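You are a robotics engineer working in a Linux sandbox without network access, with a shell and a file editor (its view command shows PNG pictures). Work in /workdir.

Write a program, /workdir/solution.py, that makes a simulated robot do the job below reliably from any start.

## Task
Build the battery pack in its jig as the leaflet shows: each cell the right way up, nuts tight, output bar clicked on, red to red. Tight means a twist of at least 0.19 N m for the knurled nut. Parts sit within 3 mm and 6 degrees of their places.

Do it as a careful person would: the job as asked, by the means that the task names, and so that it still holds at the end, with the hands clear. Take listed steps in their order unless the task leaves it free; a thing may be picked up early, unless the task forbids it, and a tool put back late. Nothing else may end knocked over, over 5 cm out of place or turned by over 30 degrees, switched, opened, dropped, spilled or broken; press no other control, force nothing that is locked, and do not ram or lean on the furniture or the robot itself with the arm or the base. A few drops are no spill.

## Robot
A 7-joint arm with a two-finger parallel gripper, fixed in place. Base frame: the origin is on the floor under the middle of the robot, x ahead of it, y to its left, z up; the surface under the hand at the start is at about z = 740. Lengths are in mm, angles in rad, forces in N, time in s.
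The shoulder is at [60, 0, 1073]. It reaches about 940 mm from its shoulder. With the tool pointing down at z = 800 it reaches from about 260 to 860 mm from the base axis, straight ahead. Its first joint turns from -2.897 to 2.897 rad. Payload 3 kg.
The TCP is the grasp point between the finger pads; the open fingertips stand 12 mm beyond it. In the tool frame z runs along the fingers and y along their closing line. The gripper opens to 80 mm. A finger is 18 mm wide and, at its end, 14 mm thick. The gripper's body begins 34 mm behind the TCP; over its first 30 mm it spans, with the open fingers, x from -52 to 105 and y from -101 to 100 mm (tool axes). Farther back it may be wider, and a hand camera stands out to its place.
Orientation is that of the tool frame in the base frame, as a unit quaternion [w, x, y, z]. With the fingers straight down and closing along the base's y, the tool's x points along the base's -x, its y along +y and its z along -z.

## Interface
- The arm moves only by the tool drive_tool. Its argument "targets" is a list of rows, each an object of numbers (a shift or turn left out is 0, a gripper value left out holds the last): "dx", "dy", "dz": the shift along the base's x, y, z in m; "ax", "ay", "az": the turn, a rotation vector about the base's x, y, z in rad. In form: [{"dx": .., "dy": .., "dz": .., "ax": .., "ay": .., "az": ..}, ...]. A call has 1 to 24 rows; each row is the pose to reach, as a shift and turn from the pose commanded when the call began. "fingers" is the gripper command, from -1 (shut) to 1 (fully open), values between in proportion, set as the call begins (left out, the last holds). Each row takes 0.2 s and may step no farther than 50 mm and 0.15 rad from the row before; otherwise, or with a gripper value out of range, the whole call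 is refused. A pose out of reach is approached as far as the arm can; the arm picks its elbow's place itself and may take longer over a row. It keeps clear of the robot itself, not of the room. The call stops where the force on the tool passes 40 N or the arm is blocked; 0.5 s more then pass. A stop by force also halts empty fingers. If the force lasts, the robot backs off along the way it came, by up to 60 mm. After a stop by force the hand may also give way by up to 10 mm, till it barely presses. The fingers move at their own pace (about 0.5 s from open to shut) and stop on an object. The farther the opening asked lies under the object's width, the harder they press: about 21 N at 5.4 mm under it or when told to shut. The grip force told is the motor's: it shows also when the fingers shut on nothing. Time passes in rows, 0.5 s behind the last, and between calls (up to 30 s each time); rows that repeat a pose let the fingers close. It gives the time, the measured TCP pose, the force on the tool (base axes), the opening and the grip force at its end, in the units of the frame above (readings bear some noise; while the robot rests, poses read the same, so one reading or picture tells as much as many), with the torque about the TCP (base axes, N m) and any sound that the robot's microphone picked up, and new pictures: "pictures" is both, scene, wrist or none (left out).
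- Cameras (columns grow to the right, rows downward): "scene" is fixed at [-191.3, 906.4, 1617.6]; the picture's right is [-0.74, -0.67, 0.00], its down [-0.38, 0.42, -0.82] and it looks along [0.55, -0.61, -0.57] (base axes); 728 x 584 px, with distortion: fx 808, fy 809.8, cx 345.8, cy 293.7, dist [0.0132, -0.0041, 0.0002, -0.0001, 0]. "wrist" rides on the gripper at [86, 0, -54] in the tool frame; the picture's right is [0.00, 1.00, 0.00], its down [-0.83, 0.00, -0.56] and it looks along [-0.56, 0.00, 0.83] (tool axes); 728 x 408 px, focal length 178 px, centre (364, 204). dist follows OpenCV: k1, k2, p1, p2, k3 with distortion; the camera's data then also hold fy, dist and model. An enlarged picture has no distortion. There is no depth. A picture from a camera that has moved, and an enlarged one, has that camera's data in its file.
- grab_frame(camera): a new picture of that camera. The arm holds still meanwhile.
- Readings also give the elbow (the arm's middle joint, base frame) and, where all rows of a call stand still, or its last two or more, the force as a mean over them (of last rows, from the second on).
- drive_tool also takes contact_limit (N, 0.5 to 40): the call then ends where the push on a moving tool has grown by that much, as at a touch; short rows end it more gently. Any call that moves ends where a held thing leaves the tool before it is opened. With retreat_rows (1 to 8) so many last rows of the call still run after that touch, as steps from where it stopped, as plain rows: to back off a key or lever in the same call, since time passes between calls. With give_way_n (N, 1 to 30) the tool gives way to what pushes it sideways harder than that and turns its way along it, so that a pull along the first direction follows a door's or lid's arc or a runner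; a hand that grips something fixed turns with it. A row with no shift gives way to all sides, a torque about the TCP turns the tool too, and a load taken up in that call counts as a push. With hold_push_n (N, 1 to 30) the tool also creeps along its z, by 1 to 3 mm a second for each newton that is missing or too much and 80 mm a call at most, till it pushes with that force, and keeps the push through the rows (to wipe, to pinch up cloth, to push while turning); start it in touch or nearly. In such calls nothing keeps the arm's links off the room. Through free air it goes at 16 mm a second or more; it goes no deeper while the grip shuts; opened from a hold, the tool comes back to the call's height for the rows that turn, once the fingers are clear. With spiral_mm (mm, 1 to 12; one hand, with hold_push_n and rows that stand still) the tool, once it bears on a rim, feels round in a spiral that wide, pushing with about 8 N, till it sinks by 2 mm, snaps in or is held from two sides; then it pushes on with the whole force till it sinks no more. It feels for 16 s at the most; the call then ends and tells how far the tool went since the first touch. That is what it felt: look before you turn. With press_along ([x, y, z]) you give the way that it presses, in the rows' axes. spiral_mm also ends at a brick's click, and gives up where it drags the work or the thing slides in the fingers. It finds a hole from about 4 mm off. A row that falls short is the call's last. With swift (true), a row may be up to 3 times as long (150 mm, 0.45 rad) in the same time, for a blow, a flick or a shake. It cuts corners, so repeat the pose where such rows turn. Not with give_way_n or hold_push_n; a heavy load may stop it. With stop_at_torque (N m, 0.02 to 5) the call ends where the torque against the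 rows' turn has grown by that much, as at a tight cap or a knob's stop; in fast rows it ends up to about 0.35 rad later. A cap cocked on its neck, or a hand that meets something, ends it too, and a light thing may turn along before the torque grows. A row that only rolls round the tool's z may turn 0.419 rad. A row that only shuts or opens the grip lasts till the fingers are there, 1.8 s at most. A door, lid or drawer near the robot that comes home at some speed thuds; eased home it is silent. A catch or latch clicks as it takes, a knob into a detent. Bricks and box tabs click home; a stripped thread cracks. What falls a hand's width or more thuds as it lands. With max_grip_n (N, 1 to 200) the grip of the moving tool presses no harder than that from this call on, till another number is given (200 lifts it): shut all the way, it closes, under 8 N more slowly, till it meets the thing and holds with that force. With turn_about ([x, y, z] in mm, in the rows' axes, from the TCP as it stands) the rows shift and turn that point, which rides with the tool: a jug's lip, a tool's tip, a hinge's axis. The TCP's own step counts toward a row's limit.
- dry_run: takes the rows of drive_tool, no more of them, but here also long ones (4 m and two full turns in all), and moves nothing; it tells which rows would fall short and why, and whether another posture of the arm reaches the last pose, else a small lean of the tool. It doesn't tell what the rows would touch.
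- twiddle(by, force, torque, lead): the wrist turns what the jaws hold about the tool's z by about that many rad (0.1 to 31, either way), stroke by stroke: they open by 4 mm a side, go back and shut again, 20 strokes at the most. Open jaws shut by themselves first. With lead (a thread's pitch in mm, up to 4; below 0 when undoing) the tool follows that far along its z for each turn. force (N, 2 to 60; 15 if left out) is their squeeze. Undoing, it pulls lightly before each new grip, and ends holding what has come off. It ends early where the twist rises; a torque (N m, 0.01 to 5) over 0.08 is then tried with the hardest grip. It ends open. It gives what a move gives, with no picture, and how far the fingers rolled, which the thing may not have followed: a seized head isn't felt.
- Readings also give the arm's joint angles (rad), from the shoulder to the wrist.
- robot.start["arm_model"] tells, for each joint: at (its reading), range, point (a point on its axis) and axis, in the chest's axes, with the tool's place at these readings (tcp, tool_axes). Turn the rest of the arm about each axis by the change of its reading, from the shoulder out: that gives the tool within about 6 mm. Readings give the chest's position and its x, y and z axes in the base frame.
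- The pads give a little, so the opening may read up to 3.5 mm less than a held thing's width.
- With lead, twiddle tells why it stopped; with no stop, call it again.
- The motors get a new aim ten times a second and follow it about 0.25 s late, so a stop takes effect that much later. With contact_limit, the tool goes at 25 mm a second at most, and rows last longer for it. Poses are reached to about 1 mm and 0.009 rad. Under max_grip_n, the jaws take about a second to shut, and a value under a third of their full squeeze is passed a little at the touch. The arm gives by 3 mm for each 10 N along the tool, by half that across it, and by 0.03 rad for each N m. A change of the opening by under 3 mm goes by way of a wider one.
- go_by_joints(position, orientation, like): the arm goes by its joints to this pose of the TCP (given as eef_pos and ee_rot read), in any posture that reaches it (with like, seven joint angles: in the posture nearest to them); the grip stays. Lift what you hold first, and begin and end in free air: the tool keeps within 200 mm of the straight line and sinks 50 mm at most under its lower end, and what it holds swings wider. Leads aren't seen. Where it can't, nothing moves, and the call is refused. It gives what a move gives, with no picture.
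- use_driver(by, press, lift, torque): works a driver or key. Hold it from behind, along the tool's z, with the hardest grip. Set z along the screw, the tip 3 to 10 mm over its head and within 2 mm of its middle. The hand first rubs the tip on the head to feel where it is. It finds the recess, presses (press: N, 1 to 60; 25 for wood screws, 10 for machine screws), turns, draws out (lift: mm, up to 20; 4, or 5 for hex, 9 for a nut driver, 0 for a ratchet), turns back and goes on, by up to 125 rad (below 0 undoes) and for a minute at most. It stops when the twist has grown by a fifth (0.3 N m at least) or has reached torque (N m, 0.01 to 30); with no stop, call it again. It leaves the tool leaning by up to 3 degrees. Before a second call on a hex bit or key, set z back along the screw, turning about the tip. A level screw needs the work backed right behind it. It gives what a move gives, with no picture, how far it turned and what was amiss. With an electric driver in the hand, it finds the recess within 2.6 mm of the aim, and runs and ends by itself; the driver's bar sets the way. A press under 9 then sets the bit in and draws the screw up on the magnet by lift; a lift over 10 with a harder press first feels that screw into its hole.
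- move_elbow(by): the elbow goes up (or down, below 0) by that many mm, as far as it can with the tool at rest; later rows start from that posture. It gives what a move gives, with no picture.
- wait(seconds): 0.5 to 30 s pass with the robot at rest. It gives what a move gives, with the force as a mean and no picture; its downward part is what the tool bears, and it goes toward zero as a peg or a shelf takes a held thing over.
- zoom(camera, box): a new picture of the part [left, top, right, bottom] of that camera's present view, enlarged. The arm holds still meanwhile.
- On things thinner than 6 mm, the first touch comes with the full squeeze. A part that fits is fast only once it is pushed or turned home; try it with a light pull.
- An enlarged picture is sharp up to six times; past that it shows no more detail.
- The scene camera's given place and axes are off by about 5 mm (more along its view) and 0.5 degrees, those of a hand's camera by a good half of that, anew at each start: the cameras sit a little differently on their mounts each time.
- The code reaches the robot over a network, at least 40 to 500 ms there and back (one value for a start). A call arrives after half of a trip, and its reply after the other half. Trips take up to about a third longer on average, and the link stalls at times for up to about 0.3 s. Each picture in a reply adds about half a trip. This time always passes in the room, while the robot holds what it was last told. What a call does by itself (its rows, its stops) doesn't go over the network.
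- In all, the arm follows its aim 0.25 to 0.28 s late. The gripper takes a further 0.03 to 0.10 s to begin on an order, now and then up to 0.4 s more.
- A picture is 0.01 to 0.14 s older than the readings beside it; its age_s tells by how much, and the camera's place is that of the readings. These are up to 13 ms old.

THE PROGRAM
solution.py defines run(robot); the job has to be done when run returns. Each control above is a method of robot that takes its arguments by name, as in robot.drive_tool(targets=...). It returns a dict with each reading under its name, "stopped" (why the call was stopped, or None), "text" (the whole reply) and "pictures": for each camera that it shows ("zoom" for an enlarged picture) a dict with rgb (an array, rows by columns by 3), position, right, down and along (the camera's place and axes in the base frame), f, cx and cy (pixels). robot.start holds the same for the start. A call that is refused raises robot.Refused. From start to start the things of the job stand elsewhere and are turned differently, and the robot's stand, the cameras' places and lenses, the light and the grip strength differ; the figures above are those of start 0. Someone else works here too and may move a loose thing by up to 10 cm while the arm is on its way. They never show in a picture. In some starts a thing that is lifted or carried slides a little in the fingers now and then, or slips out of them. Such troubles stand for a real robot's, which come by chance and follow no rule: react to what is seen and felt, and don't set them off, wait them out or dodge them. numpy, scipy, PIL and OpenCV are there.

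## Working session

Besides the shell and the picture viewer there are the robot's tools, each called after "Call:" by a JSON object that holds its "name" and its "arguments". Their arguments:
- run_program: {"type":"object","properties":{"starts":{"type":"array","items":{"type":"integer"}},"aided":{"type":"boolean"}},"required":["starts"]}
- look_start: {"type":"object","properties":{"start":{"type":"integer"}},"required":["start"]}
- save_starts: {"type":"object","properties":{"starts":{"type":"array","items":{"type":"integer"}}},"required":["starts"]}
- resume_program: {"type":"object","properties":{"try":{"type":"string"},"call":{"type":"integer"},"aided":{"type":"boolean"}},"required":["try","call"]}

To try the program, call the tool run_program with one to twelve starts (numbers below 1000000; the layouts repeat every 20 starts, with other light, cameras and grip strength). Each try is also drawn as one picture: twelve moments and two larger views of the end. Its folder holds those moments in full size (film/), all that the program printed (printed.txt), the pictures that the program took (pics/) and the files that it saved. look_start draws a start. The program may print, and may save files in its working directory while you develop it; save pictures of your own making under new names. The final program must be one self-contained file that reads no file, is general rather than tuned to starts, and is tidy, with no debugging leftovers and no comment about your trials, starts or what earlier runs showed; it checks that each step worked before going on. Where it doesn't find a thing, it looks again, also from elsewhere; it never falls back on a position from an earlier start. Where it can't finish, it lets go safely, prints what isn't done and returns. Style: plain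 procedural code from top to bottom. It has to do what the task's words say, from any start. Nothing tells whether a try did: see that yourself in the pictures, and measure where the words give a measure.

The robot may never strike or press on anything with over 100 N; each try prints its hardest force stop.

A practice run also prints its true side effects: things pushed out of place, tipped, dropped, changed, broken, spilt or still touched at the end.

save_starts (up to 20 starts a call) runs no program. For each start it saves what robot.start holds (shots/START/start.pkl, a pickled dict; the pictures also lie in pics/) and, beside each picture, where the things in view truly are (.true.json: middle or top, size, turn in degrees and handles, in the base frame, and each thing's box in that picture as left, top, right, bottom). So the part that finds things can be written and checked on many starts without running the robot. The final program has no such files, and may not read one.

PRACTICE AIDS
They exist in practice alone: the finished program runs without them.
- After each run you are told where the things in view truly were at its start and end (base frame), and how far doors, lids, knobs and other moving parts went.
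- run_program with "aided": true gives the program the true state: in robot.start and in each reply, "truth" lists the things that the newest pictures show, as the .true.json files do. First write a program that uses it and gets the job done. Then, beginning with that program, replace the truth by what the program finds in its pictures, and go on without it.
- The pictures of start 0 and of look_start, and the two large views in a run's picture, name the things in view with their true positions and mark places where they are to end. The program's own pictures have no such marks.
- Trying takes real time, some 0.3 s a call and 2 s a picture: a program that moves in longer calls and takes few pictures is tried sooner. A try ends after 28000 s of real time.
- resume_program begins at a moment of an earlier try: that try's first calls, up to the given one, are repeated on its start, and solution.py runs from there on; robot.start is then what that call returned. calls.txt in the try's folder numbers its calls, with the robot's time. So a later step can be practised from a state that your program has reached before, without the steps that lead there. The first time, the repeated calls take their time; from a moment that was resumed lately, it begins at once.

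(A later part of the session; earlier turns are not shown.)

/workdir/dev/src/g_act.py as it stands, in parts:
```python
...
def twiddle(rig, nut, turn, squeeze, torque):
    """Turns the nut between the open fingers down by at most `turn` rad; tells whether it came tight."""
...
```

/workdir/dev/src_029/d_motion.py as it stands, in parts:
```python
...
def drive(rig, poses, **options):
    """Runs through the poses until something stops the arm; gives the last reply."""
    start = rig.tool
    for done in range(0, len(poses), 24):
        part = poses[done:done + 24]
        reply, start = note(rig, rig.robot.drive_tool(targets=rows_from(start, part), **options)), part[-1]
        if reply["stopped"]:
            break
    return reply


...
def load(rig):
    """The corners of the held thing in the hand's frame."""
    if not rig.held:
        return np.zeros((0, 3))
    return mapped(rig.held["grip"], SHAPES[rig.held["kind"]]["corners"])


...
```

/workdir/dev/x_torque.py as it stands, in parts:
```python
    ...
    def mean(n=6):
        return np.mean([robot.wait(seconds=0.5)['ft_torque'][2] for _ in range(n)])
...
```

View /tmp/m102.png

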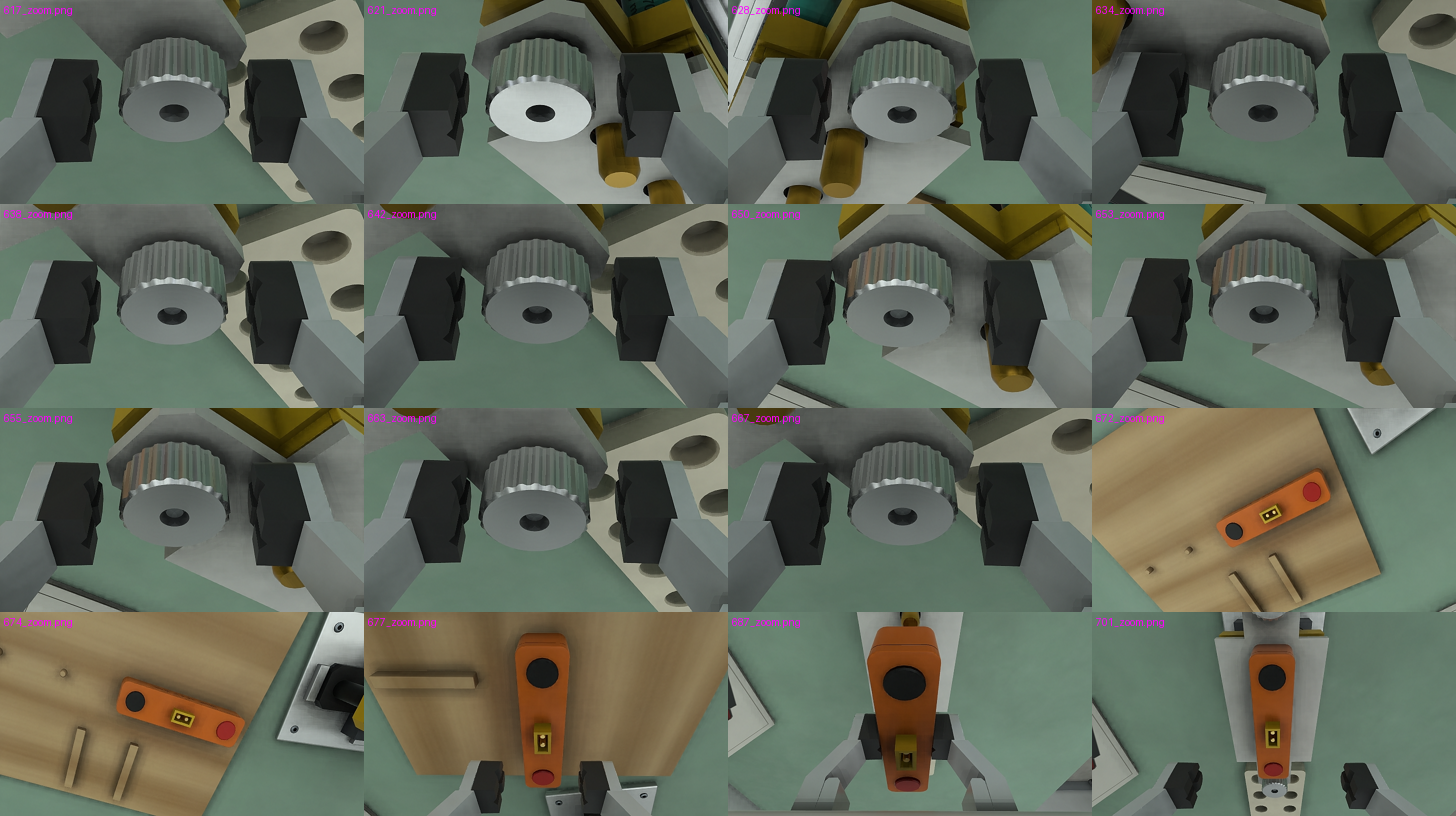

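```bash
cd /workdir; cat > solution.py <<'E'
def run(robot):
    print("LAST:", robot.start["stopped"])
    print(robot.start["text"][:700])
    r = robot.grab_frame(camera="wrist")
    for t in r.get("truth", []):
        print(t if "nut" in str(t.get("name")) or "lid" in str(t.get("name")) else "", end="\n" if "nut" in str(t.get("name")) or "lid" in str(t.get("name")) else "")
    for tq in (0.2, 0.3):
        r = robot.twiddle(by=6.0, force=60, torque=tq, lead=1)
        print(tq, r["stopped"], "|", r["text"][:400])
        r = robot.grab_frame(camera="wrist")
        for t in r.get("truth", []):
            if "nut" in str(t.get("name")):
                print(t)
E
```

```text
(no output)
```

Call:
{"name": "resume_program", "arguments": {"try": "030_start102", "call": 606, "aided": true}}

```text
start 102: the program ran to its end; ended at 1454 s after 5 calls; force stops 0; side effects: none; picture: runs/031_start102/film.png
truly, at the start (base frame, mm): lithium cell middle [617.0, 459.0, 775.0], turned -32.0 degrees; lithium cell middle [648.0, 302.0, 780.0], turned -90.0 degrees; lithium cell middle [592.0, 349.0, 780.0], turned -90.0 degrees; lithium cell middle [648.0, 396.0, 780.0], turned -90.0 degrees; lithium cell middle [528.0, 139.0, 775.0], turned -46.0 degrees; lithium cell middle [648.0, 349.0, 780.0], turned -90.0 degrees; lithium cell middle [592.0, 302.0, 780.0], turned -90.0 degrees; lithium cell middle [648.0, 255.0, 780.0], turned -90.0 degrees; upper holder middle [837.0, 371.0, 749.0], turned -4.0 degrees; red bus bar middle [552.0, -317.0, 757.0], turned -104.0 degrees; blue bus bar middle [576.0, -94.0, 759.0], turned 3.0 degrees; black bus bar middle [532.0, -201.0, 759.0], turned 73.0 degrees; pack lid middle [718.0, -203.0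, 756.0], turned -99.0 degrees; knurled nut middle [641.0, -242.0, 753.0], turned -99.0 degrees; knurled nut middle [819.0, -256.0, 747.0], turned 17.0 degrees; output bar middle [658.0, -140.0, 760.0], turned -99.0 degrees
truly, at the end (base frame, mm): lithium cell middle [599.0, 110.0, 785.0], turned -48.0 degrees; lithium cell middle [600.0, 56.0, 785.0], turned -105.0 degrees; lithium cell middle [600.0, 83.0, 785.0], turned -75.0 degrees; lithium cell middle [600.0, 29.0, 785.0], turned -82.0 degrees; upper holder middle [620.0, 69.0, 815.0], turned 90.0 degrees; red bus bar middle [621.0, 109.0, 833.0], turned -90.0 degrees; blue bus bar middle [621.0, 70.0, 833.0], turned 90.0 degrees; black bus bar middle [620.0, 29.0, 833.0], turned 90.0 degrees; pack lid middle [620.0, 69.0, 829.0], turned -90.0 degrees; knurled nut middle [621.0, -12.0, 839.0], turned -152.0 degrees; knurled nut middle [620.0, 152.0, 840.0], turned 92.0 degrees; output bar middle [657.0, -139.0, 760.0], turned -99.0 degrees; cell holder middle [620.0, 70.0, 796.0], turned -90.0 degrees; cell stand middle [620.0, 325.0, 749.0], turned -90.0 degrees; leaflet middle [955.0, 48.0, 873.0], turned -90.0 degrees; pack board middle [648.0, -196.0, 747.0], turned -99.0 degrees
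LAST: the twist at the wrist rose to the torque asked for
clock: 1430.0
eef_pos: [620.0, 152.1, 848.1]
ee_rot: [0.0, -0.449, 0.893, 0.001]
wrist_force: [0.0, -0.2, -0.3]
mean force: [-0.22, -0.13, -0.16]
ft_torque: [0.0, -0.04, -0.02]
finger_gap: 37.3
grasp_force: 0.0
joint angles: [-0.117, 0.468, 0.379, 2.1, -0.284, 0.623, -0.475]
elbow: [271.5, 5.5, 1320.6]
chest position: [-0.0, 0.0, 1073.1]
chest axes: [[1.0, 0.0, 0.0], [0.0, 1.0, 0.0], [0.0, 0.0, 1.0]]
fingers rolled: 0.017
strokes: 2
stopped: the twist at the wrist rose to the torque asked for
{'name': 'pack lid', 'centre': [620.0, 70.0, 829.0], 'size': [192.0, 72.0, 5.0], 'yaw': -90.0, 'tilt': 0, 'foot_top_z': [827.0, 832.0]}
{'name': 'knurled nut', 'centre': [621.0, -12.0, 839.0], 'size': [25.0, 25.0, 15.0], 'yaw': -152.0, 'tilt': 0, 'foot_top_z': [832.0, 847.0]}
{'name': 'knurled nut', 'centre': [620.0, 152.0, 840.0], 'size': [25.0, 25.0, 15.0], 'yaw': 98.0, 'tilt': 0, 'foot_top_z': [832.0, 847.0]}
0.2 the twist at the wrist rose to the torque asked for | clock: 1442.0
eef_pos: [620.1, 151.8, 848.0]
ee_rot: [0.0, -0.429, 0.903, 0.001]
wrist_force: [-0.1, -0.4, 0.7]
mean force: [-0.27, 0.09, 0.23]
ft_torque: [-0.02, 0.01, 0.02]
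finger_gap: 37.3
grasp_force: 0.0
joint angles: [-0.106, 0.464, 0.367, 2.101, -0.276, 0.62, -0.436]
elbow: [271.6, 10.9, 1320.2]
chest position: [-0.0, 0.0, 1073.1]
chest axes: [[1.0, 0.0, 0.0], [0.0, 1.0, 0.0], [0.0, 0.0, 1.
{'name': 'knurled nut', 'centre': [620.0, -12.0, 839.0], 'size': [25.0, 25.0, 15.0], 'yaw': -152.0, 'tilt': 0, 'foot_top_z': [832.0, 847.0]}
{'name': 'knurled nut', 'centre': [620.0, 152.0, 840.0], 'size': [25.0, 25.0, 15.0], 'yaw': 96.0, 'tilt': 0, 'foot_top_z': [832.0, 847.0]}
0.3 the twist at the wrist rose to the torque asked for | clock: 1454.2
eef_pos: [620.2, 152.0, 848.0]
ee_rot: [0.001, -0.399, 0.917, 0.002]
wrist_force: [-0.6, 0.4, -0.2]
mean force: [-0.07, -0.1, -0.08]
ft_torque: [0.02, -0.01, 0.03]
finger_gap: 37.3
grasp_force: 0.1
joint angles: [-0.091, 0.463, 0.353, 2.103, -0.264, 0.616, -0.379]
elbow: [272.8, 12.6, 1316.7]
chest position: [-0.0, 0.0, 1073.1]
chest axes: [[1.0, 0.0, 0.0], [0.0, 1.0, 0.0], [0.0, 0.0
{'name': 'knurled nut', 'centre': [621.0, -12.0, 839.0], 'size': [25.0, 25.0, 15.0], 'yaw': -152.0, 'tilt': 0, 'foot_top_z': [832.0, 847.0]}
{'name': 'knurled nut', 'centre': [620.0, 152.0, 840.0], 'size': [25.0, 25.0, 15.0], 'yaw': 92.0, 'tilt': 0, 'foot_top_z': [832.0, 847.0]}
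```

```bash
cd /workdir; cp dev/final_030.py solution.py; cmp solution.py dev/final_030.py && echo restored
```

```text
restored
```

View /workdir/runs/030_start100/film.png

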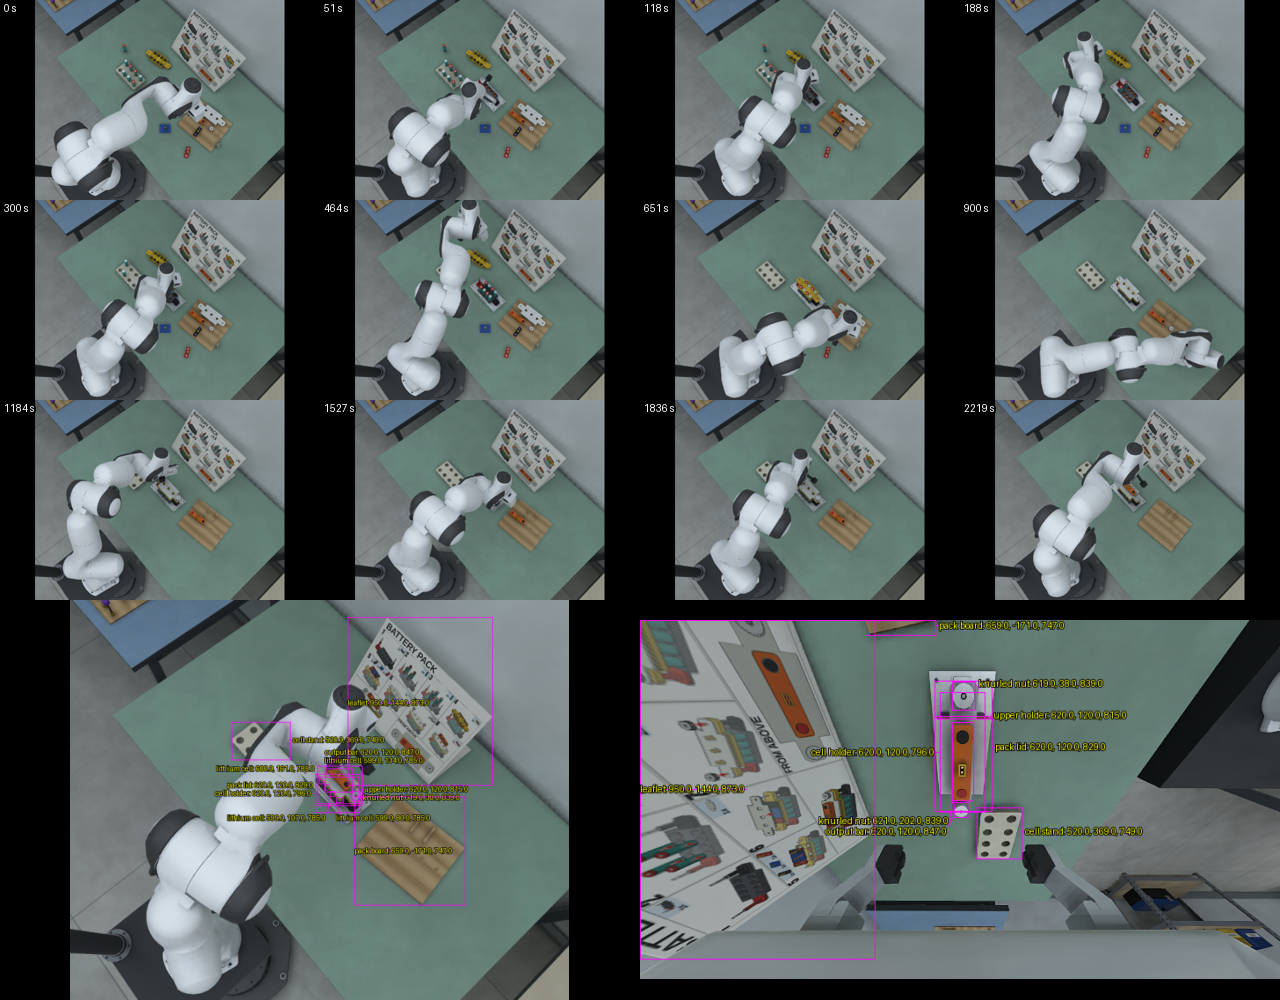

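```bash
cd /workdir; cat runs/030_start100/printed.txt; awk '{printf "%s|", $0} END{print ""}' runs/030_start100/calls.txt | sed 's/drive_tool/d/g' | tr '|' '\n' | grep -v ' d$' | awk '{printf "%s:%d:%s ", $1,$2,substr($4,1,1)} END{print ""}'; ls runs/030_start100/pics/*.png | wc -l
```

```text
Trying again: the upper holder is no longer where it was.
Trying again: the hand cannot get at the upper holder.
Trying again: the hand cannot get at the nut.
The battery pack is built.
2:3:g 4:5:z 6:7:z 8:11:z 10:14:z 12:17:z 14:20:z 16:26:z 19:33:z 22:39:z 24:45:z 26:51:z 29:89:z 31:93:z 33:98:z 40:111:z 48:129:z 50:132:z 52:135:z 54:140:z 61:155:z 71:174:z 73:178:z 75:181:z 78:187:z 85:201:z 93:218:z 95:222:z 97:226:z 99:232:z 106:247:z 119:269:z 121:273:z 123:276:z 125:281:z 132:294:z 139:310:z 141:313:z 143:316:z 146:322:z 155:338:z 166:358:z 168:361:z 170:365:z 172:369:z 181:385:z 191:404:z 193:408:z 195:412:z 198:418:z 205:432:z 219:456:z 221:460:z 223:463:z 227:472:z 230:479:z 232:482:z 234:486:g 236:488:z 238:490:z 240:494:z 242:497:z 244:500:z 246:503:z 248:524:z 250:527:z 258:549:z 260:552:z 262:556:g 264:558:z 266:561:z 268:564:z 270:568:z 272:570:z 274:573:z 276:586:z 278:590:z 281:597:z 288:611:z 302:634:z 305:641:z 307:645:z 309:648:z 316:662:z 329:681:z 331:684:z 333:687:z 336:692:z 343:705:z 357:725:z 360:732:z 362:736:z 364:739:z 371:754:z 380:768:z 382:772:z 384:776:z 386:782:z 393:795:z 406:815:z 408:819:z 410:822:z 412:837:z 414:840:z 416:846:g 418:848:z 420:850:z 422:854:z 424:858:z 426:860:z 428:863:z 430:881:z 432:885:z 435:892:z 443:911:z 451:924:z 455:930:z 457:994:t 458:994:z 461:1056:t 462:1056:z 465:1064:g 467:1069:z 469:1073:z 471:1076:z 481:1094:z 494:1113:z 499:1120:z 501:1183:t 502:1184:z 505:1256:t 506:1256:z 507:1281:t 508:1281:z 511:1361:t 512:1361:z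 513:1422:t 514:1422:z 517:1449:t 518:1449:z 521:1457:g 527:1466:z 528:1527:t 529:1527:z 531:1576:t 532:1576:z 536:1618:t 537:1618:z 539:1666:t 540:1666:z 543:1726:t 544:1726:z 547:1760:t 548:1760:z 551:1766:g 557:1775:z 558:1836:t 559:1836:z 564:1888:t 565:1888:z 569:1939:t 570:1939:z 572:1989:t 573:1989:z 575:2050:t 576:2050:z 578:2117:t 579:2117:z 581:2163:t 582:2163:z 585:2169:g 587:2175:z 589:2178:z 592:2185:z 601:2200:z 612:2217:z :0: 
149
```

```bash
cd /workdir; python3 - <<'E'
from PIL import Image, ImageDraw
import glob,os
calls=[l.split() for l in open('runs/030_start100/calls.txt') if l.strip()]
z=[c for c in calls if len(c)>3 and c[3]=='zoom']
fs=sorted(glob.glob('runs/030_start100/pics/*_zoom.png'),key=lambda f:int(os.path.basename(f).split('_')[0]))
print(len(z),len(fs))
want=[221,223,227,248,250,276,278,281,406,408,410,412,414,430,432,435]
W,H=364,204
im=Image.new('RGB',(W*4,H*4))
for i,w in enumerate(want):
    k=[int(c[0]) for c in z].index(w)
    p=Image.open(fs[k]).convert('RGB').resize((W,H))
    ImageDraw.Draw(p).text((4,4),f"call {w} t={z[k][1]}",fill=(255,0,255))
    im.paste(p,((i%4)*W,(i//4)*H))
im.save('/tmp/m100.png')
E
```

```text
147 147
```

View /tmp/m100.png

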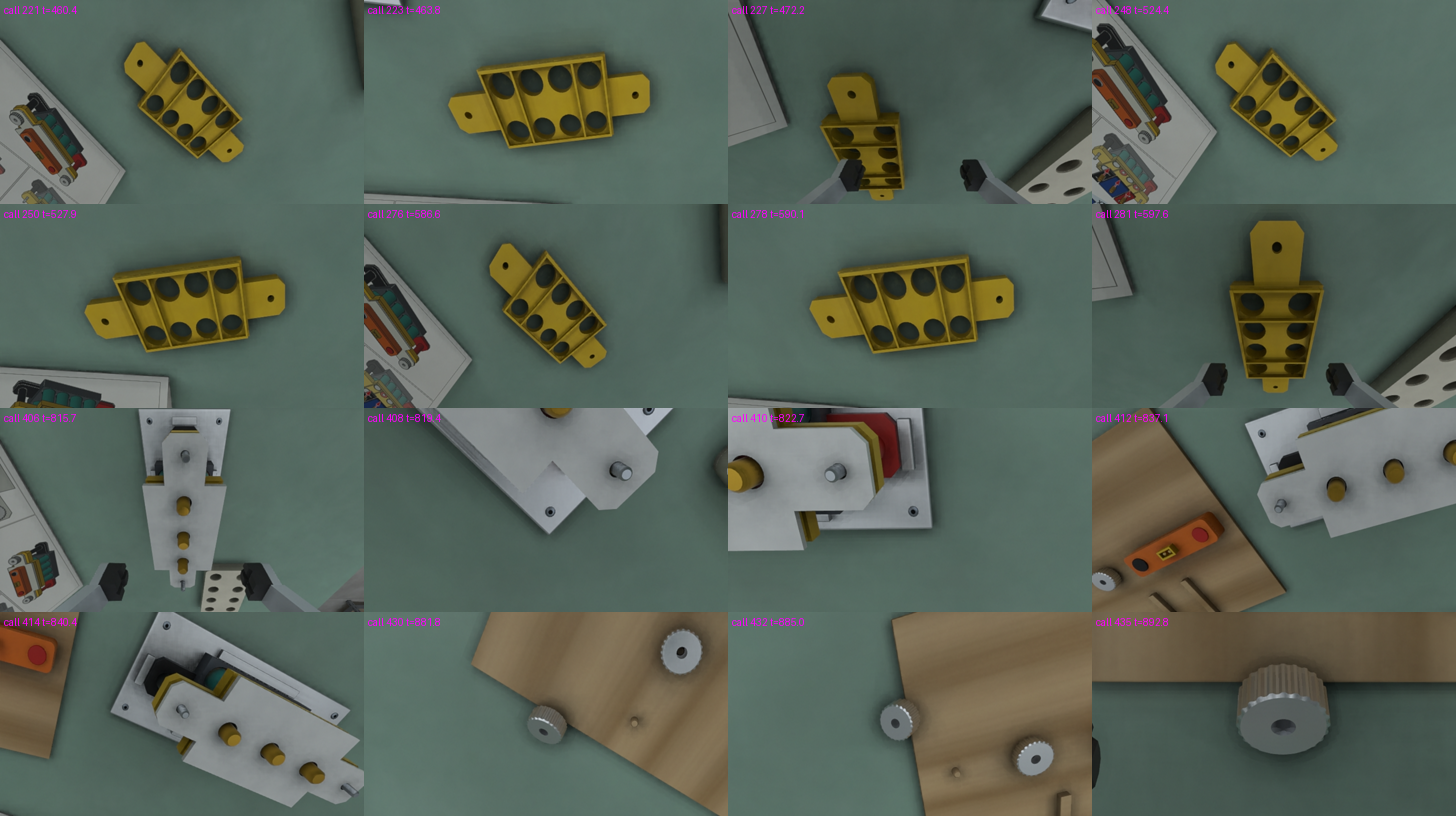

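```bash
cd /workdir; cat > solution.py <<'E'
import numpy as np
from scipy.spatial.transform import Rotation


def nuts(robot):
    r = robot.grab_frame(camera="wrist")
    return [(t["centre"], t["yaw"]) for t in r.get("truth", []) if "nut" in t["name"]]


def brief(r):
    return [l for l in r["text"].splitlines() if l.startswith(("fingers rolled", "strokes", "stopped", "clock"))]


def run(robot):
    print("LAST:", brief(robot.start))
    print(nuts(robot))
    r = robot.twiddle(by=6.0, force=60, torque=0.21, lead=1)
    print(brief(r), nuts(robot))
    here = np.array(r["eef_pos"])
    other = min(nuts(robot), key=lambda n: n[0][1])[0]
    dx, dy = (other[0] - here[0]) / 1000, (other[1] - here[1]) / 1000
    robot.drive_tool(targets=[{"dz": 0.005 * k} for k in range(1, 9)] + [{"dz": 0.04}])
    robot.drive_tool(targets=[{"dx": dx * k / 12, "dy": dy * k / 12} for k in list(range(1, 13)) + [12, 12]])
    r = robot.drive_tool(targets=[{"dz": -0.004 * k} for k in list(range(1, 11)) + [10]], contact_limit=5)
    print(r["eef_pos"], r["stopped"], nuts(robot))
    r = robot.twiddle(by=6.0, force=60, torque=0.21, lead=1)
    print(brief(r), nuts(robot))
E
```

```text
(no output)
```

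Call:
{"name": "resume_program", "arguments": {"try": "030_start100", "call": 581, "aided": true}}

```text
start 100: the program ran to its end; ended at 2198 s after 10 calls; force stops 0; side effects: none; picture: runs/032_start100/film.png
truly, at the start (base frame, mm): lithium cell middle [608.0, 538.0, 775.0], turned 73.0 degrees; lithium cell middle [549.0, 345.0, 780.0], turned -89.0 degrees; lithium cell middle [492.0, 392.0, 780.0], turned -89.0 degrees; lithium cell middle [547.0, 439.0, 780.0], turned -89.0 degrees; lithium cell middle [493.0, 298.0, 780.0], turned -89.0 degrees; lithium cell middle [548.0, 392.0, 780.0], turned -89.0 degrees; lithium cell middle [493.0, 345.0, 780.0], turned -89.0 degrees; lithium cell middle [549.0, 298.0, 780.0], turned -89.0 degrees; upper holder middle [734.0, 342.0, 749.0], turned -79.0 degrees; red bus bar middle [465.0, -223.0, 753.0], turned -58.0 degrees; blue bus bar middle [460.0, -35.0, 753.0], turned -131.0 degrees; black bus bar middle [592.0, -176.0, 759.0], turned -81.0 degrees; pack lid middle [727.0, -155.0, 756.0], turned -81.0 degrees; knurled nut middle [666.0, -215.0, 753.0], turned -81.0 degrees; knurled nut middle [629.0, -308.0, 751.0], turned 20.0 degrees; output bar middle [650.0, -114.0, 760.0], turned -81.0 degrees
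truly, at the end (base frame, mm): lithium cell middle [599.0, 80.0, 785.0], turned -102.0 degrees; lithium cell middle [600.0, 161.0, 785.0], turned -109.0 degrees; lithium cell middle [599.0, 107.0, 785.0], turned -113.0 degrees; lithium cell middle [599.0, 134.0, 785.0], turned -112.0 degrees; upper holder middle [620.0, 120.0, 815.0], turned -90.0 degrees; red bus bar middle [621.0, 160.0, 833.0], turned -90.0 degrees; black bus bar middle [620.0, 79.0, 833.0], turned -91.0 degrees; pack lid middle [620.0, 119.0, 829.0], turned -91.0 degrees; knurled nut middle [621.0, 202.0, 839.0], turned -173.0 degrees; knurled nut middle [619.0, 38.0, 839.0], turned 173.0 degrees; output bar middle [650.0, -114.0, 760.0], turned -81.0 degrees; cell holder middle [620.0, 120.0, 796.0], turned -91.0 degrees; pack board middle [659.0, -171.0, 747.0], turned -81.0 degrees; leaflet middle [950.0, 144.0, 873.0], turned -92.0 degrees; cell stand middle [520.0, 369.0, 749.0], turned -89.0 degrees
LAST: ['clock: 2163.3', 'fingers rolled: 2.007', 'strokes: 6', 'stopped: the twist at the wrist rose to the torque asked for']
[([621.0, 202.0, 839.0], -173.0), ([619.0, 38.0, 839.0], 173.0)]
['clock: 2175.2', 'fingers rolled: 0.0', 'strokes: 2', 'stopped: the twist at the wrist rose to the torque asked for'] [([621.0, 202.0, 839.0], -173.0), ([619.0, 38.0, 839.0], 173.0)]
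[617.3, 38.0, 846.9] None [([621.0, 202.0, 839.0], -173.0), ([619.0, 38.0, 839.0], 173.0)]
['clock: 2198.0', 'fingers rolled: 0.192', 'strokes: 2', 'stopped: the twist at the wrist rose to the torque asked for'] [([621.0, 202.0, 839.0], -173.0), ([619.0, 38.0, 839.0], 173.0)]
```

```bash
cd /workdir; cp dev/final_030.py solution.py; cmp solution.py dev/final_030.py && echo restored
```

```text
restored
```

```bash
cd /workdir; cmp solution.py dev/final_030.py && echo "final file in place"; ls runs | sed 's/.*start//' | sort -n | uniq | tr '\n' ' '
```

```text
final file in place
0 1 2 3 4 5 6 7 8 9 10 11 12 13 14 15 16 17 18 19 22 23 24 25 26 28 29 32 40 43 45 47 48 51 54 56 58 59 61 63 66 67 69 70 73 74 75 77 100 101 102 104 105 108 111 112 113 116 118 119 
```

Call:
{"name": "run_program", "arguments": {"starts": [203,206,207,209,210,214,215,217,220,222]}}

```text
start 203: the program ran to its end; ended at 1253 s after 520 calls; force stops 0; side effects: none; picture: runs/033_start203/film.png
truly, at the start (base frame, mm): lithium cell middle [642.0, 545.0, 780.0], turned -90.0 degrees; lithium cell middle [698.0, 451.0, 780.0], turned -90.0 degrees; lithium cell middle [642.0, 498.0, 780.0], turned -90.0 degrees; lithium cell middle [698.0, 545.0, 780.0], turned -90.0 degrees; lithium cell middle [569.0, 278.0, 775.0], turned 132.0 degrees; lithium cell middle [776.0, 443.0, 775.0], turned 124.0 degrees; lithium cell middle [642.0, 451.0, 780.0], turned -90.0 degrees; lithium cell middle [698.0, 404.0, 780.0], turned -90.0 degrees; upper holder middle [640.0, 660.0, 749.0], turned 18.0 degrees; red bus bar middle [624.0, -128.0, 759.0], turned 152.0 degrees; blue bus bar middle [652.0, 67.0, 759.0], turned -139.0 degrees; black bus bar middle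 [665.0, -34.0, 759.0], turned -93.0 degrees; pack lid middle [802.0, -42.0, 756.0], turned -93.0 degrees; knurled nut middle [729.0, -123.0, 753.0], turned 138.0 degrees; knurled nut middle [735.0, -221.0, 747.0], turned -36.0 degrees; output bar middle [735.0, 15.0, 760.0], turned -93.0 degrees
truly, at the end (base frame, mm): upper holder middle [670.0, 220.0, 815.0], turned 90.0 degrees; pack lid middle [670.0, 220.0, 829.0], turned -90.0 degrees; knurled nut middle [670.0, 138.0, 839.0], turned 179.0 degrees; knurled nut middle [670.0, 302.0, 839.0], turned -104.0 degrees; output bar middle [670.0, 220.0, 847.0], turned -90.0 degrees; cell holder middle [670.0, 220.0, 796.0], turned -90.0 degrees; cell stand middle [670.0, 475.0, 749.0], turned -90.0 degrees; pack board middle [731.0, -43.0, 747.0], turned -93.0 degrees; leaflet middle [995.0, 323.0, 873.0], turned -95.0 degrees
The battery pack is built.

start 206: the program ran to its end; ended at 1223 s after 474 calls; force stops 0; side effects: none; picture: runs/033_start206/film.png
truly, at the start (base frame, mm): lithium cell middle [642.0, 494.0, 775.0], turned 159.0 degrees; lithium cell middle [601.0, 262.0, 775.0], turned -101.0 degrees; lithium cell middle [422.0, 373.0, 780.0], turned -108.0 degrees; lithium cell middle [490.0, 401.0, 780.0], turned -108.0 degrees; lithium cell middle [356.0, 271.0, 775.0], turned -53.0 degrees; lithium cell middle [475.0, 356.0, 780.0], turned -108.0 degrees; lithium cell middle [408.0, 328.0, 780.0], turned -108.0 degrees; lithium cell middle [447.0, 266.0, 780.0], turned -108.0 degrees; upper holder middle [683.0, 200.0, 749.0], turned 89.0 degrees; red bus bar middle [402.0, -240.0, 753.0], turned -69.0 degrees; blue bus bar middle [394.0, -51.0, 753.0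], turned 103.0 degrees; black bus bar middle [560.0, -142.0, 759.0], turned -91.0 degrees; pack lid middle [697.0, -145.0, 756.0], turned -91.0 degrees; knurled nut middle [628.0, -222.0, 753.0], turned 168.0 degrees; knurled nut middle [698.0, -346.0, 747.0], turned 59.0 degrees; output bar middle [628.0, -90.0, 760.0], turned -91.0 degrees
truly, at the end (base frame, mm): lithium cell middle [549.0, 106.0, 785.0], turned -142.0 degrees; lithium cell middle [549.0, 80.0, 785.0], turned -138.0 degrees; lithium cell middle [549.0, 161.0, 785.0], turned -81.0 degrees; lithium cell middle [549.0, 134.0, 785.0], turned -97.0 degrees; upper holder middle [570.0, 120.0, 815.0], turned 90.0 degrees; pack lid middle [570.0, 120.0, 829.0], turned -90.0 degrees; knurled nut middle [569.0, 38.0, 839.0], turned 132.0 degrees; knurled nut middle [570.0, 202.0, 839.0], turned -1.0 degrees; output bar middle [570.0, 120.0, 847.0], turned -90.0 degrees; cell holder middle [570.0, 120.0, 796.0], turned -90.0 degrees; cell stand middle [441.0, 342.0, 749.0], turned -108.0 degrees; leaflet middle [899.0, 140.0, 873.0], turned -94.0 degrees; pack board middle [627.0, -148.0, 747.0], turned -91.0 degrees
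Trying again: something is in the way at the nut.
The battery pack is built.

start 207: the program ran to its end; ended at 1221 s after 456 calls; force stops 0; side effects: none; picture: runs/033_start207/film.png
truly, at the start (base frame, mm): lithium cell middle [522.0, 514.0, 775.0], turned 174.0 degrees; lithium cell middle [648.0, 402.0, 780.0], turned -90.0 degrees; lithium cell middle [592.0, 449.0, 780.0], turned -90.0 degrees; lithium cell middle [648.0, 496.0, 780.0], turned -90.0 degrees; lithium cell middle [494.0, 206.0, 775.0], turned -101.0 degrees; lithium cell middle [648.0, 449.0, 780.0], turned -90.0 degrees; lithium cell middle [592.0, 402.0, 780.0], turned -90.0 degrees; lithium cell middle [648.0, 355.0, 780.0], turned -90.0 degrees; upper holder middle [791.0, 405.0, 749.0], turned -115.0 degrees; red bus bar middle [608.0, -180.0, 759.0], turned -166.0 degrees; blue bus bar middle [512.0, 2.0, 757.0], turned 109.0 degrees; black bus bar middle [543.0, -107.0, 759.0], turned -114.0 degrees; pack lid middle [716.0, -77.0, 756.0], turned -87.0 degrees; knurled nut middle [649.0, -130.0, 753.0], turned -87.0 degrees; knurled nut middle [698.0, -275.0, 747.0], turned 38.0 degrees; output bar middle [644.0, -28.0, 760.0], turned -87.0 degrees
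truly, at the end (base frame, mm): upper holder middle [620.0, 170.0, 815.0], turned -90.0 degrees; pack lid middle [619.0, 170.0, 829.0], turned -90.0 degrees; knurled nut middle [619.0, 88.0, 839.0], turned -65.0 degrees; knurled nut middle [620.0, 252.0, 839.0], turned -33.0 degrees; output bar middle [620.0, 170.0, 847.0], turned -90.0 degrees; cell holder middle [620.0, 170.0, 796.0], turned -90.0 degrees; leaflet middle [906.0, 44.0, 873.0], turned -99.0 degrees; cell stand middle [620.0, 425.0, 749.0], turned -90.0 degrees; pack board middle [647.0, -85.0, 747.0], turned -87.0 degrees
The battery pack is built.

start 209: the program ran to its end; ended at 1938 s after 566 calls; force stops 0; side effects: none; picture: runs/033_start209/film.png
truly, at the start (base frame, mm): lithium cell middle [454.0, 410.0, 775.0], turned -118.0 degrees; lithium cell middle [659.0, 325.0, 780.0], turned -63.0 degrees; lithium cell middle [587.0, 341.0, 780.0], turned -63.0 degrees; lithium cell middle [616.0, 409.0, 780.0], turned -63.0 degrees; lithium cell middle [448.0, 121.0, 775.0], turned -59.0 degrees; lithium cell middle [637.0, 367.0, 780.0], turned -63.0 degrees; lithium cell middle [609.0, 299.0, 780.0], turned -63.0 degrees; lithium cell middle [680.0, 283.0, 780.0], turned -63.0 degrees; upper holder middle [685.0, 87.0, 749.0], turned 76.0 degrees; red bus bar middle [380.0, -293.0, 753.0], turned -57.0 degrees; blue bus bar middle [495.0, -106.0, 759.0], turned -93.0 degrees; black bus bar middle [459.0, -183.0, 759.0], turned -8.0 degrees; pack lid middle [628.0, -193.0, 756.0], turned -93.0 degrees; knurled nut middle [555.0, -239.0, 753.0], turned -93.0 degrees; knurled nut middle [511.0, -371.0, 747.0], turned -20.0 degrees; output bar middle [561.0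, -136.0, 760.0], turned -93.0 degrees
truly, at the end (base frame, mm): lithium cell middle [549.0, 57.0, 785.0], turned -77.0 degrees; lithium cell middle [550.0, 111.0, 785.0], turned -62.0 degrees; lithium cell middle [550.0, 84.0, 785.0], turned 147.0 degrees; lithium cell middle [549.0, 30.0, 785.0], turned -73.0 degrees; upper holder middle [570.0, 70.0, 815.0], turned 89.0 degrees; pack lid middle [570.0, 70.0, 829.0], turned -91.0 degrees; knurled nut middle [569.0, -12.0, 839.0], turned -87.0 degrees; knurled nut middle [571.0, 152.0, 839.0], turned -81.0 degrees; output bar middle [570.0, 70.0, 847.0], turned -90.0 degrees; cell holder middle [570.0, 70.0, 796.0], turned -91.0 degrees; leaflet middle [868.0, 64.0, 873.0], turned -91.0 degrees; pack board middle [558.0, -194.0, 747.0], turned -93.0 degrees; cell stand middle [623.0, 333.0, 749.0], turned -63.0 degrees
Trying again: the upper holder is not in the fingers.
The battery pack is built.

start 210: the program ran to its end; ended at 1283 s after 507 calls; force stops 0; side effects: none; picture: runs/033_start210/film.png
truly, at the start (base frame, mm): lithium cell middle [477.0, 533.0, 775.0], turned -70.0 degrees; lithium cell middle [655.0, 413.0, 780.0], turned -124.0 degrees; lithium cell middle [635.0, 483.0, 780.0], turned -124.0 degrees; lithium cell middle [708.0, 491.0, 780.0], turned -124.0 degrees; lithium cell middle [443.0, 209.0, 775.0], turned -148.0 degrees; lithium cell middle [682.0, 452.0, 780.0], turned -124.0 degrees; lithium cell middle [609.0, 444.0, 780.0], turned -124.0 degrees; lithium cell middle [629.0, 374.0, 780.0], turned -124.0 degrees; upper holder middle [372.0, 277.0, 749.0], turned 87.0 degrees; red bus bar middle [495.0, -176.0, 757.0], turned 33.0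 degrees; blue bus bar middle [538.0, 22.0, 759.0], turned -161.0 degrees; black bus bar middle [403.0, -35.0, 753.0], turned -116.0 degrees; pack lid middle [695.0, -95.0, 756.0], turned -90.0 degrees; knurled nut middle [625.0, -145.0, 753.0], turned -90.0 degrees; knurled nut middle [444.0, -266.0, 747.0], turned -52.0 degrees; output bar middle [625.0, -42.0, 760.0], turned -90.0 degrees
truly, at the end (base frame, mm): upper holder middle [570.0, 170.0, 815.0], turned 90.0 degrees; pack lid middle [570.0, 170.0, 829.0], turned -90.0 degrees; knurled nut middle [570.0, 252.0, 839.0], turned -169.0 degrees; knurled nut middle [569.0, 88.0, 839.0], turned -1.0 degrees; output bar middle [570.0, 170.0, 847.0], turned -90.0 degrees; cell holder middle [570.0, 170.0, 796.0], turned -90.0 degrees; leaflet middle [879.0, 179.0, 873.0], turned -82.0 degrees; pack board middle [625.0, -100.0, 747.0], turned -90.0 degrees; cell stand middle [645.0, 448.0, 749.0], turned -124.0 degrees
The battery pack is built.

start 214: the program ran to its end; ended at 1605 s after 661 calls; force stops 0; side effects: none; picture: runs/033_start214/film.png
truly, at the start (base frame, mm): lithium cell middle [383.0, 363.0, 775.0], turned 99.0 degrees; lithium cell middle [588.0, 275.0, 780.0], turned -94.0 degrees; lithium cell middle [535.0, 326.0, 780.0], turned -94.0 degrees; lithium cell middle [595.0, 369.0, 780.0], turned -94.0 degrees; lithium cell middle [438.0, 214.0, 775.0], turned 122.0 degrees; lithium cell middle [591.0, 322.0, 780.0], turned -94.0 degrees; lithium cell middle [532.0, 279.0, 780.0], turned -94.0 degrees; lithium cell middle [584.0, 228.0, 780.0], turned -94.0 degrees; upper holder middle [702.0, 279.0, 749.0], turned 108.0 degrees; red bus bar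 middle [341.0, -248.0, 753.0], turned 88.0 degrees; blue bus bar middle [416.0, -103.0, 753.0], turned 136.0 degrees; black bus bar middle [528.0, -166.0, 759.0], turned -7.0 degrees; pack lid middle [699.0, -187.0, 756.0], turned -88.0 degrees; knurled nut middle [631.0, -239.0, 753.0], turned -88.0 degrees; knurled nut middle [675.0, -395.0, 747.0], turned 34.0 degrees; output bar middle [593.0, -94.0, 760.0], turned -4.0 degrees
truly, at the end (base frame, mm): lithium cell middle [548.0, 30.0, 785.0], turned -99.0 degrees; upper holder middle [570.0, 70.0, 815.0], turned 89.0 degrees; pack lid middle [570.0, 70.0, 829.0], turned -90.0 degrees; knurled nut middle [569.0, -12.0, 839.0], turned -72.0 degrees; knurled nut middle [571.0, 152.0, 839.0], turned -35.0 degrees; output bar middle [570.0, 70.0, 847.0], turned -90.0 degrees; cell holder middle [570.0, 70.0, 796.0], turned -91.0 degrees; pack board middle [629.0, -194.0, 747.0], turned -88.0 degrees; cell stand middle [562.0, 300.0, 749.0], turned -94.0 degrees; leaflet middle [892.0, 34.0, 873.0], turned -93.0 degrees
Trying again: the minus cell is not in the fingers.
Trying again: the blue bus bar is not in the fingers.
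Trying again: the blue bus bar is not in the fingers.
Trying again: the arm did not get there: stopped in row 1: the held thing left the tool; the commanded pose is now the measured one.
Trying again: the blue bus bar is not in the fingers.
The battery pack is built.

start 215: the program ran to its end; ended at 1170 s after 455 calls; force stops 0; side effects: none; picture: runs/033_start215/film.png
truly, at the start (base frame, mm): lithium cell middle [445.0, 471.0, 775.0], turned -149.0 degrees; lithium cell middle [595.0, 389.0, 780.0], turned -87.0 degrees; lithium cell middle [536.0, 433.0, 780.0], turned -87.0 degrees; lithium cell middle [590.0, 483.0, 780.0], turned -87.0 degrees; lithium cell middle [541.0, 339.0, 780.0], turned -87.0 degrees; lithium cell middle [592.0, 436.0, 780.0], turned -87.0 degrees; lithium cell middle [539.0, 386.0, 780.0], turned -87.0 degrees; lithium cell middle [597.0, 342.0, 780.0], turned -87.0 degrees; upper holder middle [736.0, 474.0, 749.0], turned -114.0 degrees; red bus bar middle [411.0, -106.0, 753.0], turned 175.0 degrees; blue bus bar middle [534.0, 10.0, 757.0], turned 37.0 degrees; black bus bar middle [440.0, 45.0, 753.0], turned -105.0 degrees; pack lid middle [745.0, -95.0, 756.0], turned -90.0 degrees; knurled nut middle [620.0, -106.0, 753.0], turned 175.0 degrees; knurled nut middle [698.0, -283.0, 747.0], turned -170.0 degrees; output bar middle [675.0, -42.0, 760.0], turned -90.0 degrees
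truly, at the end (base frame, mm): lithium cell middle [599.0, 157.0, 785.0], turned -109.0 degrees; lithium cell middle [598.0, 130.0, 785.0], turned -115.0 degrees; lithium cell middle [599.0, 211.0, 785.0], turned -107.0 degrees; lithium cell middle [599.0, 184.0, 785.0], turned -96.0 degrees; upper holder middle [620.0, 170.0, 815.0], turned -91.0 degrees; pack lid middle [619.0, 170.0, 829.0], turned -90.0 degrees; knurled nut middle [619.0, 88.0, 839.0], turned -169.0 degrees; knurled nut middle [620.0, 252.0, 839.0], turned 131.0 degrees; output bar middle [620.0, 170.0, 847.0], turned -90.0 degrees; cell holder middle [620.0, 170.0, 796.0], turned -90.0 degrees; cell stand middle [566.0, 411.0, 749.0], turned -87.0 degrees; pack board middle [675.0, -100.0, 747.0], turned -90.0 degrees; leaflet middle [950.0, 261.0, 873.0], turned -93.0 degrees
The battery pack is built.

start 217: the program ran to its end; ended at 2351 s after 634 calls; force stops 0; side effects: none; picture: runs/033_start217/film.png
truly, at the start (base frame, mm): lithium cell middle [691.0, 619.0, 775.0], turned 2.0 degrees; lithium cell middle [800.0, 444.0, 775.0], turned -33.0 degrees; lithium cell middle [592.0, 498.0, 780.0], turned -90.0 degrees; lithium cell middle [648.0, 545.0, 780.0], turned -90.0 degrees; lithium cell middle [462.0, 217.0, 775.0], turned 80.0 degrees; lithium cell middle [731.0, 476.0, 775.0], turned 97.0 degrees; lithium cell middle [592.0, 451.0, 780.0], turned -90.0 degrees; lithium cell middle [648.0, 404.0, 780.0], turned -90.0 degrees; upper holder middle [767.0, 235.0, 749.0], turned -93.0 degrees; red bus bar middle [642.0, -118.0, 759.0], turned 173.0 degrees; blue bus bar middle [497.0, 59.0, 753.0], turned -42.0 degrees; black bus bar middle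 [439.0, -99.0, 753.0], turned -168.0 degrees; pack lid middle [759.0, -63.0, 756.0], turned -85.0 degrees; knurled nut middle [693.0, -119.0, 753.0], turned -85.0 degrees; knurled nut middle [666.0, -206.0, 751.0], turned -105.0 degrees; output bar middle [685.0, -16.0, 760.0], turned -85.0 degrees
truly, at the end (base frame, mm): upper holder middle [620.0, 220.0, 815.0], turned 89.0 degrees; pack lid middle [620.0, 220.0, 829.0], turned -91.0 degrees; knurled nut middle [621.0, 302.0, 839.0], turned -171.0 degrees; knurled nut middle [619.0, 138.0, 839.0], turned 63.0 degrees; output bar middle [620.0, 220.0, 847.0], turned -90.0 degrees; cell holder middle [620.0, 220.0, 796.0], turned -91.0 degrees; leaflet middle [928.0, 239.0, 873.0], turned -90.0 degrees; cell stand middle [620.0, 475.0, 749.0], turned -90.0 degrees; pack board middle [690.0, -74.0, 747.0], turned -85.0 degrees
Trying again: the nut is not where it was seen.
The battery pack is built.

start 220: the program ran to its end; ended at 1338 s after 542 calls; force stops 0; side effects: none; picture: runs/033_start220/film.png
truly, at the start (base frame, mm): lithium cell middle [608.0, 538.0, 775.0], turned 73.0 degrees; lithium cell middle [549.0, 345.0, 780.0], turned -89.0 degrees; lithium cell middle [492.0, 392.0, 780.0], turned -89.0 degrees; lithium cell middle [548.0, 439.0, 780.0], turned -89.0 degrees; lithium cell middle [493.0, 298.0, 780.0], turned -89.0 degrees; lithium cell middle [548.0, 392.0, 780.0], turned -89.0 degrees; lithium cell middle [493.0, 345.0, 780.0], turned -89.0 degrees; lithium cell middle [549.0, 298.0, 780.0], turned -89.0 degrees; upper holder middle [734.0, 341.0, 749.0], turned -79.0 degrees; red bus bar middle [465.0, -223.0, 753.0], turned -58.0 degrees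; blue bus bar middle [460.0, -35.0, 753.0], turned -131.0 degrees; black bus bar middle [592.0, -176.0, 759.0], turned -81.0 degrees; pack lid middle [727.0, -156.0, 756.0], turned -81.0 degrees; knurled nut middle [666.0, -216.0, 753.0], turned -81.0 degrees; knurled nut middle [629.0, -308.0, 751.0], turned 20.0 degrees; output bar middle [650.0, -114.0, 760.0], turned -81.0 degrees
truly, at the end (base frame, mm): upper holder middle [621.0, 119.0, 815.0], turned -90.0 degrees; pack lid middle [621.0, 119.0, 830.0], turned -90.0 degrees; knurled nut middle [620.0, 38.0, 839.0], turned 148.0 degrees; knurled nut middle [621.0, 202.0, 840.0], turned 42.0 degrees; output bar middle [621.0, 120.0, 847.0], turned -90.0 degrees; cell holder middle [621.0, 120.0, 796.0], turned -90.0 degrees; cell stand middle [521.0, 369.0, 749.0], turned -89.0 degrees; leaflet middle [950.0, 143.0, 873.0], turned -92.0 degrees; pack board middle [659.0, -171.0, 747.0], turned -81.0 degrees
The battery pack is built.

start 222: the program ran to its end; ended at 1287 s after 512 calls; force stops 0; side effects: none; picture: runs/033_start222/film.png
truly, at the start (base frame, mm): lithium cell middle [617.0, 459.0, 775.0], turned -32.0 degrees; lithium cell middle [648.0, 301.0, 780.0], turned -90.0 degrees; lithium cell middle [592.0, 348.0, 780.0], turned -90.0 degrees; lithium cell middle [648.0, 395.0, 780.0], turned -90.0 degrees; lithium cell middle [528.0, 139.0, 775.0], turned -46.0 degrees; lithium cell middle [648.0, 348.0, 780.0], turned -90.0 degrees; lithium cell middle [592.0, 301.0, 780.0], turned -90.0 degrees; lithium cell middle [648.0, 254.0, 780.0], turned -90.0 degrees; upper holder middle [838.0, 371.0, 749.0], turned -4.0 degrees; red bus bar middle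 [552.0, -317.0, 757.0], turned -104.0 degrees; blue bus bar middle [576.0, -94.0, 759.0], turned 3.0 degrees; black bus bar middle [532.0, -201.0, 759.0], turned 73.0 degrees; pack lid middle [718.0, -204.0, 756.0], turned -99.0 degrees; knurled nut middle [641.0, -242.0, 753.0], turned -99.0 degrees; knurled nut middle [819.0, -256.0, 747.0], turned 17.0 degrees; output bar middle [658.0, -140.0, 760.0], turned -99.0 degrees
truly, at the end (base frame, mm): upper holder middle [620.0, 70.0, 815.0], turned 90.0 degrees; pack lid middle [620.0, 69.0, 829.0], turned -91.0 degrees; knurled nut middle [619.0, -12.0, 839.0], turned -177.0 degrees; knurled nut middle [620.0, 152.0, 840.0], turned -172.0 degrees; output bar middle [620.0, 70.0, 847.0], turned -90.0 degrees; cell holder middle [620.0, 70.0, 796.0], turned -90.0 degrees; cell stand middle [620.0, 325.0, 749.0], turned -90.0 degrees; pack board middle [648.0, -197.0, 747.0], turned -99.0 degrees; leaflet middle [955.0, 48.0, 873.0], turned -90.0 degrees
The battery pack is built.
```

```bash
cd /workdir; cat runs/033_start203/pics/$(ls runs/033_start203/pics | grep zoom.json | tail -1); echo; python3 - <<'E'
from PIL import Image, ImageDraw
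import glob,os,json,cv2,numpy as np
def pick(run):
    fs=sorted(glob.glob(run+'/pics/*_zoom.png'),key=lambda f:int(os.path.basename(f).split('_')[0]))
    out=[]
    for f in fs:
        j=json.load(open(f[:-4]+'.json'))
        im=cv2.imread(f); hsv=cv2.cvtColor(im,cv2.COLOR_BGR2HSV).astype(int)
        h,s,v=hsv[...,0],hsv[...,1],hsv[...,2]
        c=(slice(None),slice(200,530))
        yel=((h>18)&(h<32)&(s>140)&(v>50))[c].mean(); blu=((h>102)&(h<125)&(s>130)&(v>40))[c].mean()
        out.append((f,j,yel,blu))
    return out
o=pick('runs/033_start203')
print(o[-1][1].keys())
E
```

```text
{"position": [671.5, 133.8, 953.8], "right": [-1.0, -0.0013, 0.0019], "down": [-0.0, 0.8283, 0.5602], "along": [-0.0024, 0.5602, -0.8283], "f": 381.8, "cx": 360.8, "cy": 197.6, "age_s": 0.027}
dict_keys(['position', 'right', 'down', 'along', 'f', 'cx', 'cy', 'age_s'])
```

```bash
cd /workdir; cat > /tmp/verify.py <<'E'
from PIL import Image, ImageDraw
import glob,os,json,cv2,sys,numpy as np
def load(run):
    fs=sorted(glob.glob(run+'/pics/*_zoom.png'),key=lambda f:int(os.path.basename(f).split('_')[0]))
    return [(f,json.load(open(f[:-4]+'.json'))) for f in fs]
def hit(j,z):
    p=np.array(j['position']); d=np.array(j['along'])+np.array(j['right'])*(364-j['cx'])/j['f']+np.array(j['down'])*(204-j['cy'])/j['f']
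    return p+d*(z-p[2])/d[2]
def rect(f,j,c,z):
    # view from above round the jig: red end (+y) to the right
    u,v=np.meshgrid(np.linspace(-105,105,300),np.linspace(-52,52,148))
    P=np.stack([c[0]-0*u+v,c[1]+u,np.full(u.shape,z)],-1)-np.array(j['position'])
    x,y,w=(P@np.array(j[k]) for k in('right','down','along'))
    return cv2.remap(cv2.imread(f),(x/w*j['f']+j['cx']).astype('f4'),(y/w*j['f']+j['cy']).astype('f4'),cv2.INTER_LINEAR)
def frac(im,lo,hi):
    h=cv2.cvtColor(im,cv2.COLOR_BGR2HSV).astype(int)
    return ((h[...,0]>lo)&(h[...,0]<hi)&(h[...,1]>130)&(h[...,2]>35)).mean()
rows=[]
for run in sys.argv[2:]:
    pics=load(run); c=hit(pics[-1][1],847)
    c=np.array([round((c[0]-20)/50)*50+20,round((c[1]-20)/50)*50+20])
    over=[(f,j) for f,j in pics if np.linalg.norm(hit(j,820)[:2]-c)<75 and j['f']<900]
    st=[(f,j,frac(rect(f,j,c,820)[30:118,70:230],17,33),frac(rect(f,j,c,826)[30:118,120:180],100,128)) for f,j in over]
    blue=[s for s in st if s[3]>0.35]
    k=st.index(blue[0]); 
    hold=max([s for s in st[:k] if s[2]>0.3] or st[:k],key=lambda s:s[2])
    red=lambda s:(lambda im:frac(im,-1,8)+frac(im,170,181))(rect(s[0],s[1],c,826)[35:113,195:222])
    bars=max(blue,key=red)
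    t=[rect(hold[0],hold[1],c,812),rect(bars[0],bars[1],c,826),rect(*pics[-1],c,850)]
    row=np.hstack([cv2.convertScaleAbs(x,alpha=1.3) for x in t]); cv2.putText(row,run.split('start')[-1],(3,16),0,0.6,(255,0,255),2)
    rows.append(row)
if len(rows)%2: rows.append(rows[0]*0)
n=len(rows)//2
cv2.imwrite(sys.argv[1],np.hstack([np.vstack(rows[:n]),np.vstack(rows[n:])]))
E
python3 /tmp/verify.py /tmp/v33.png runs/033_start*; python3 /tmp/verify.py /tmp/v30.png runs/030_start*
```

```text
(no output)
```

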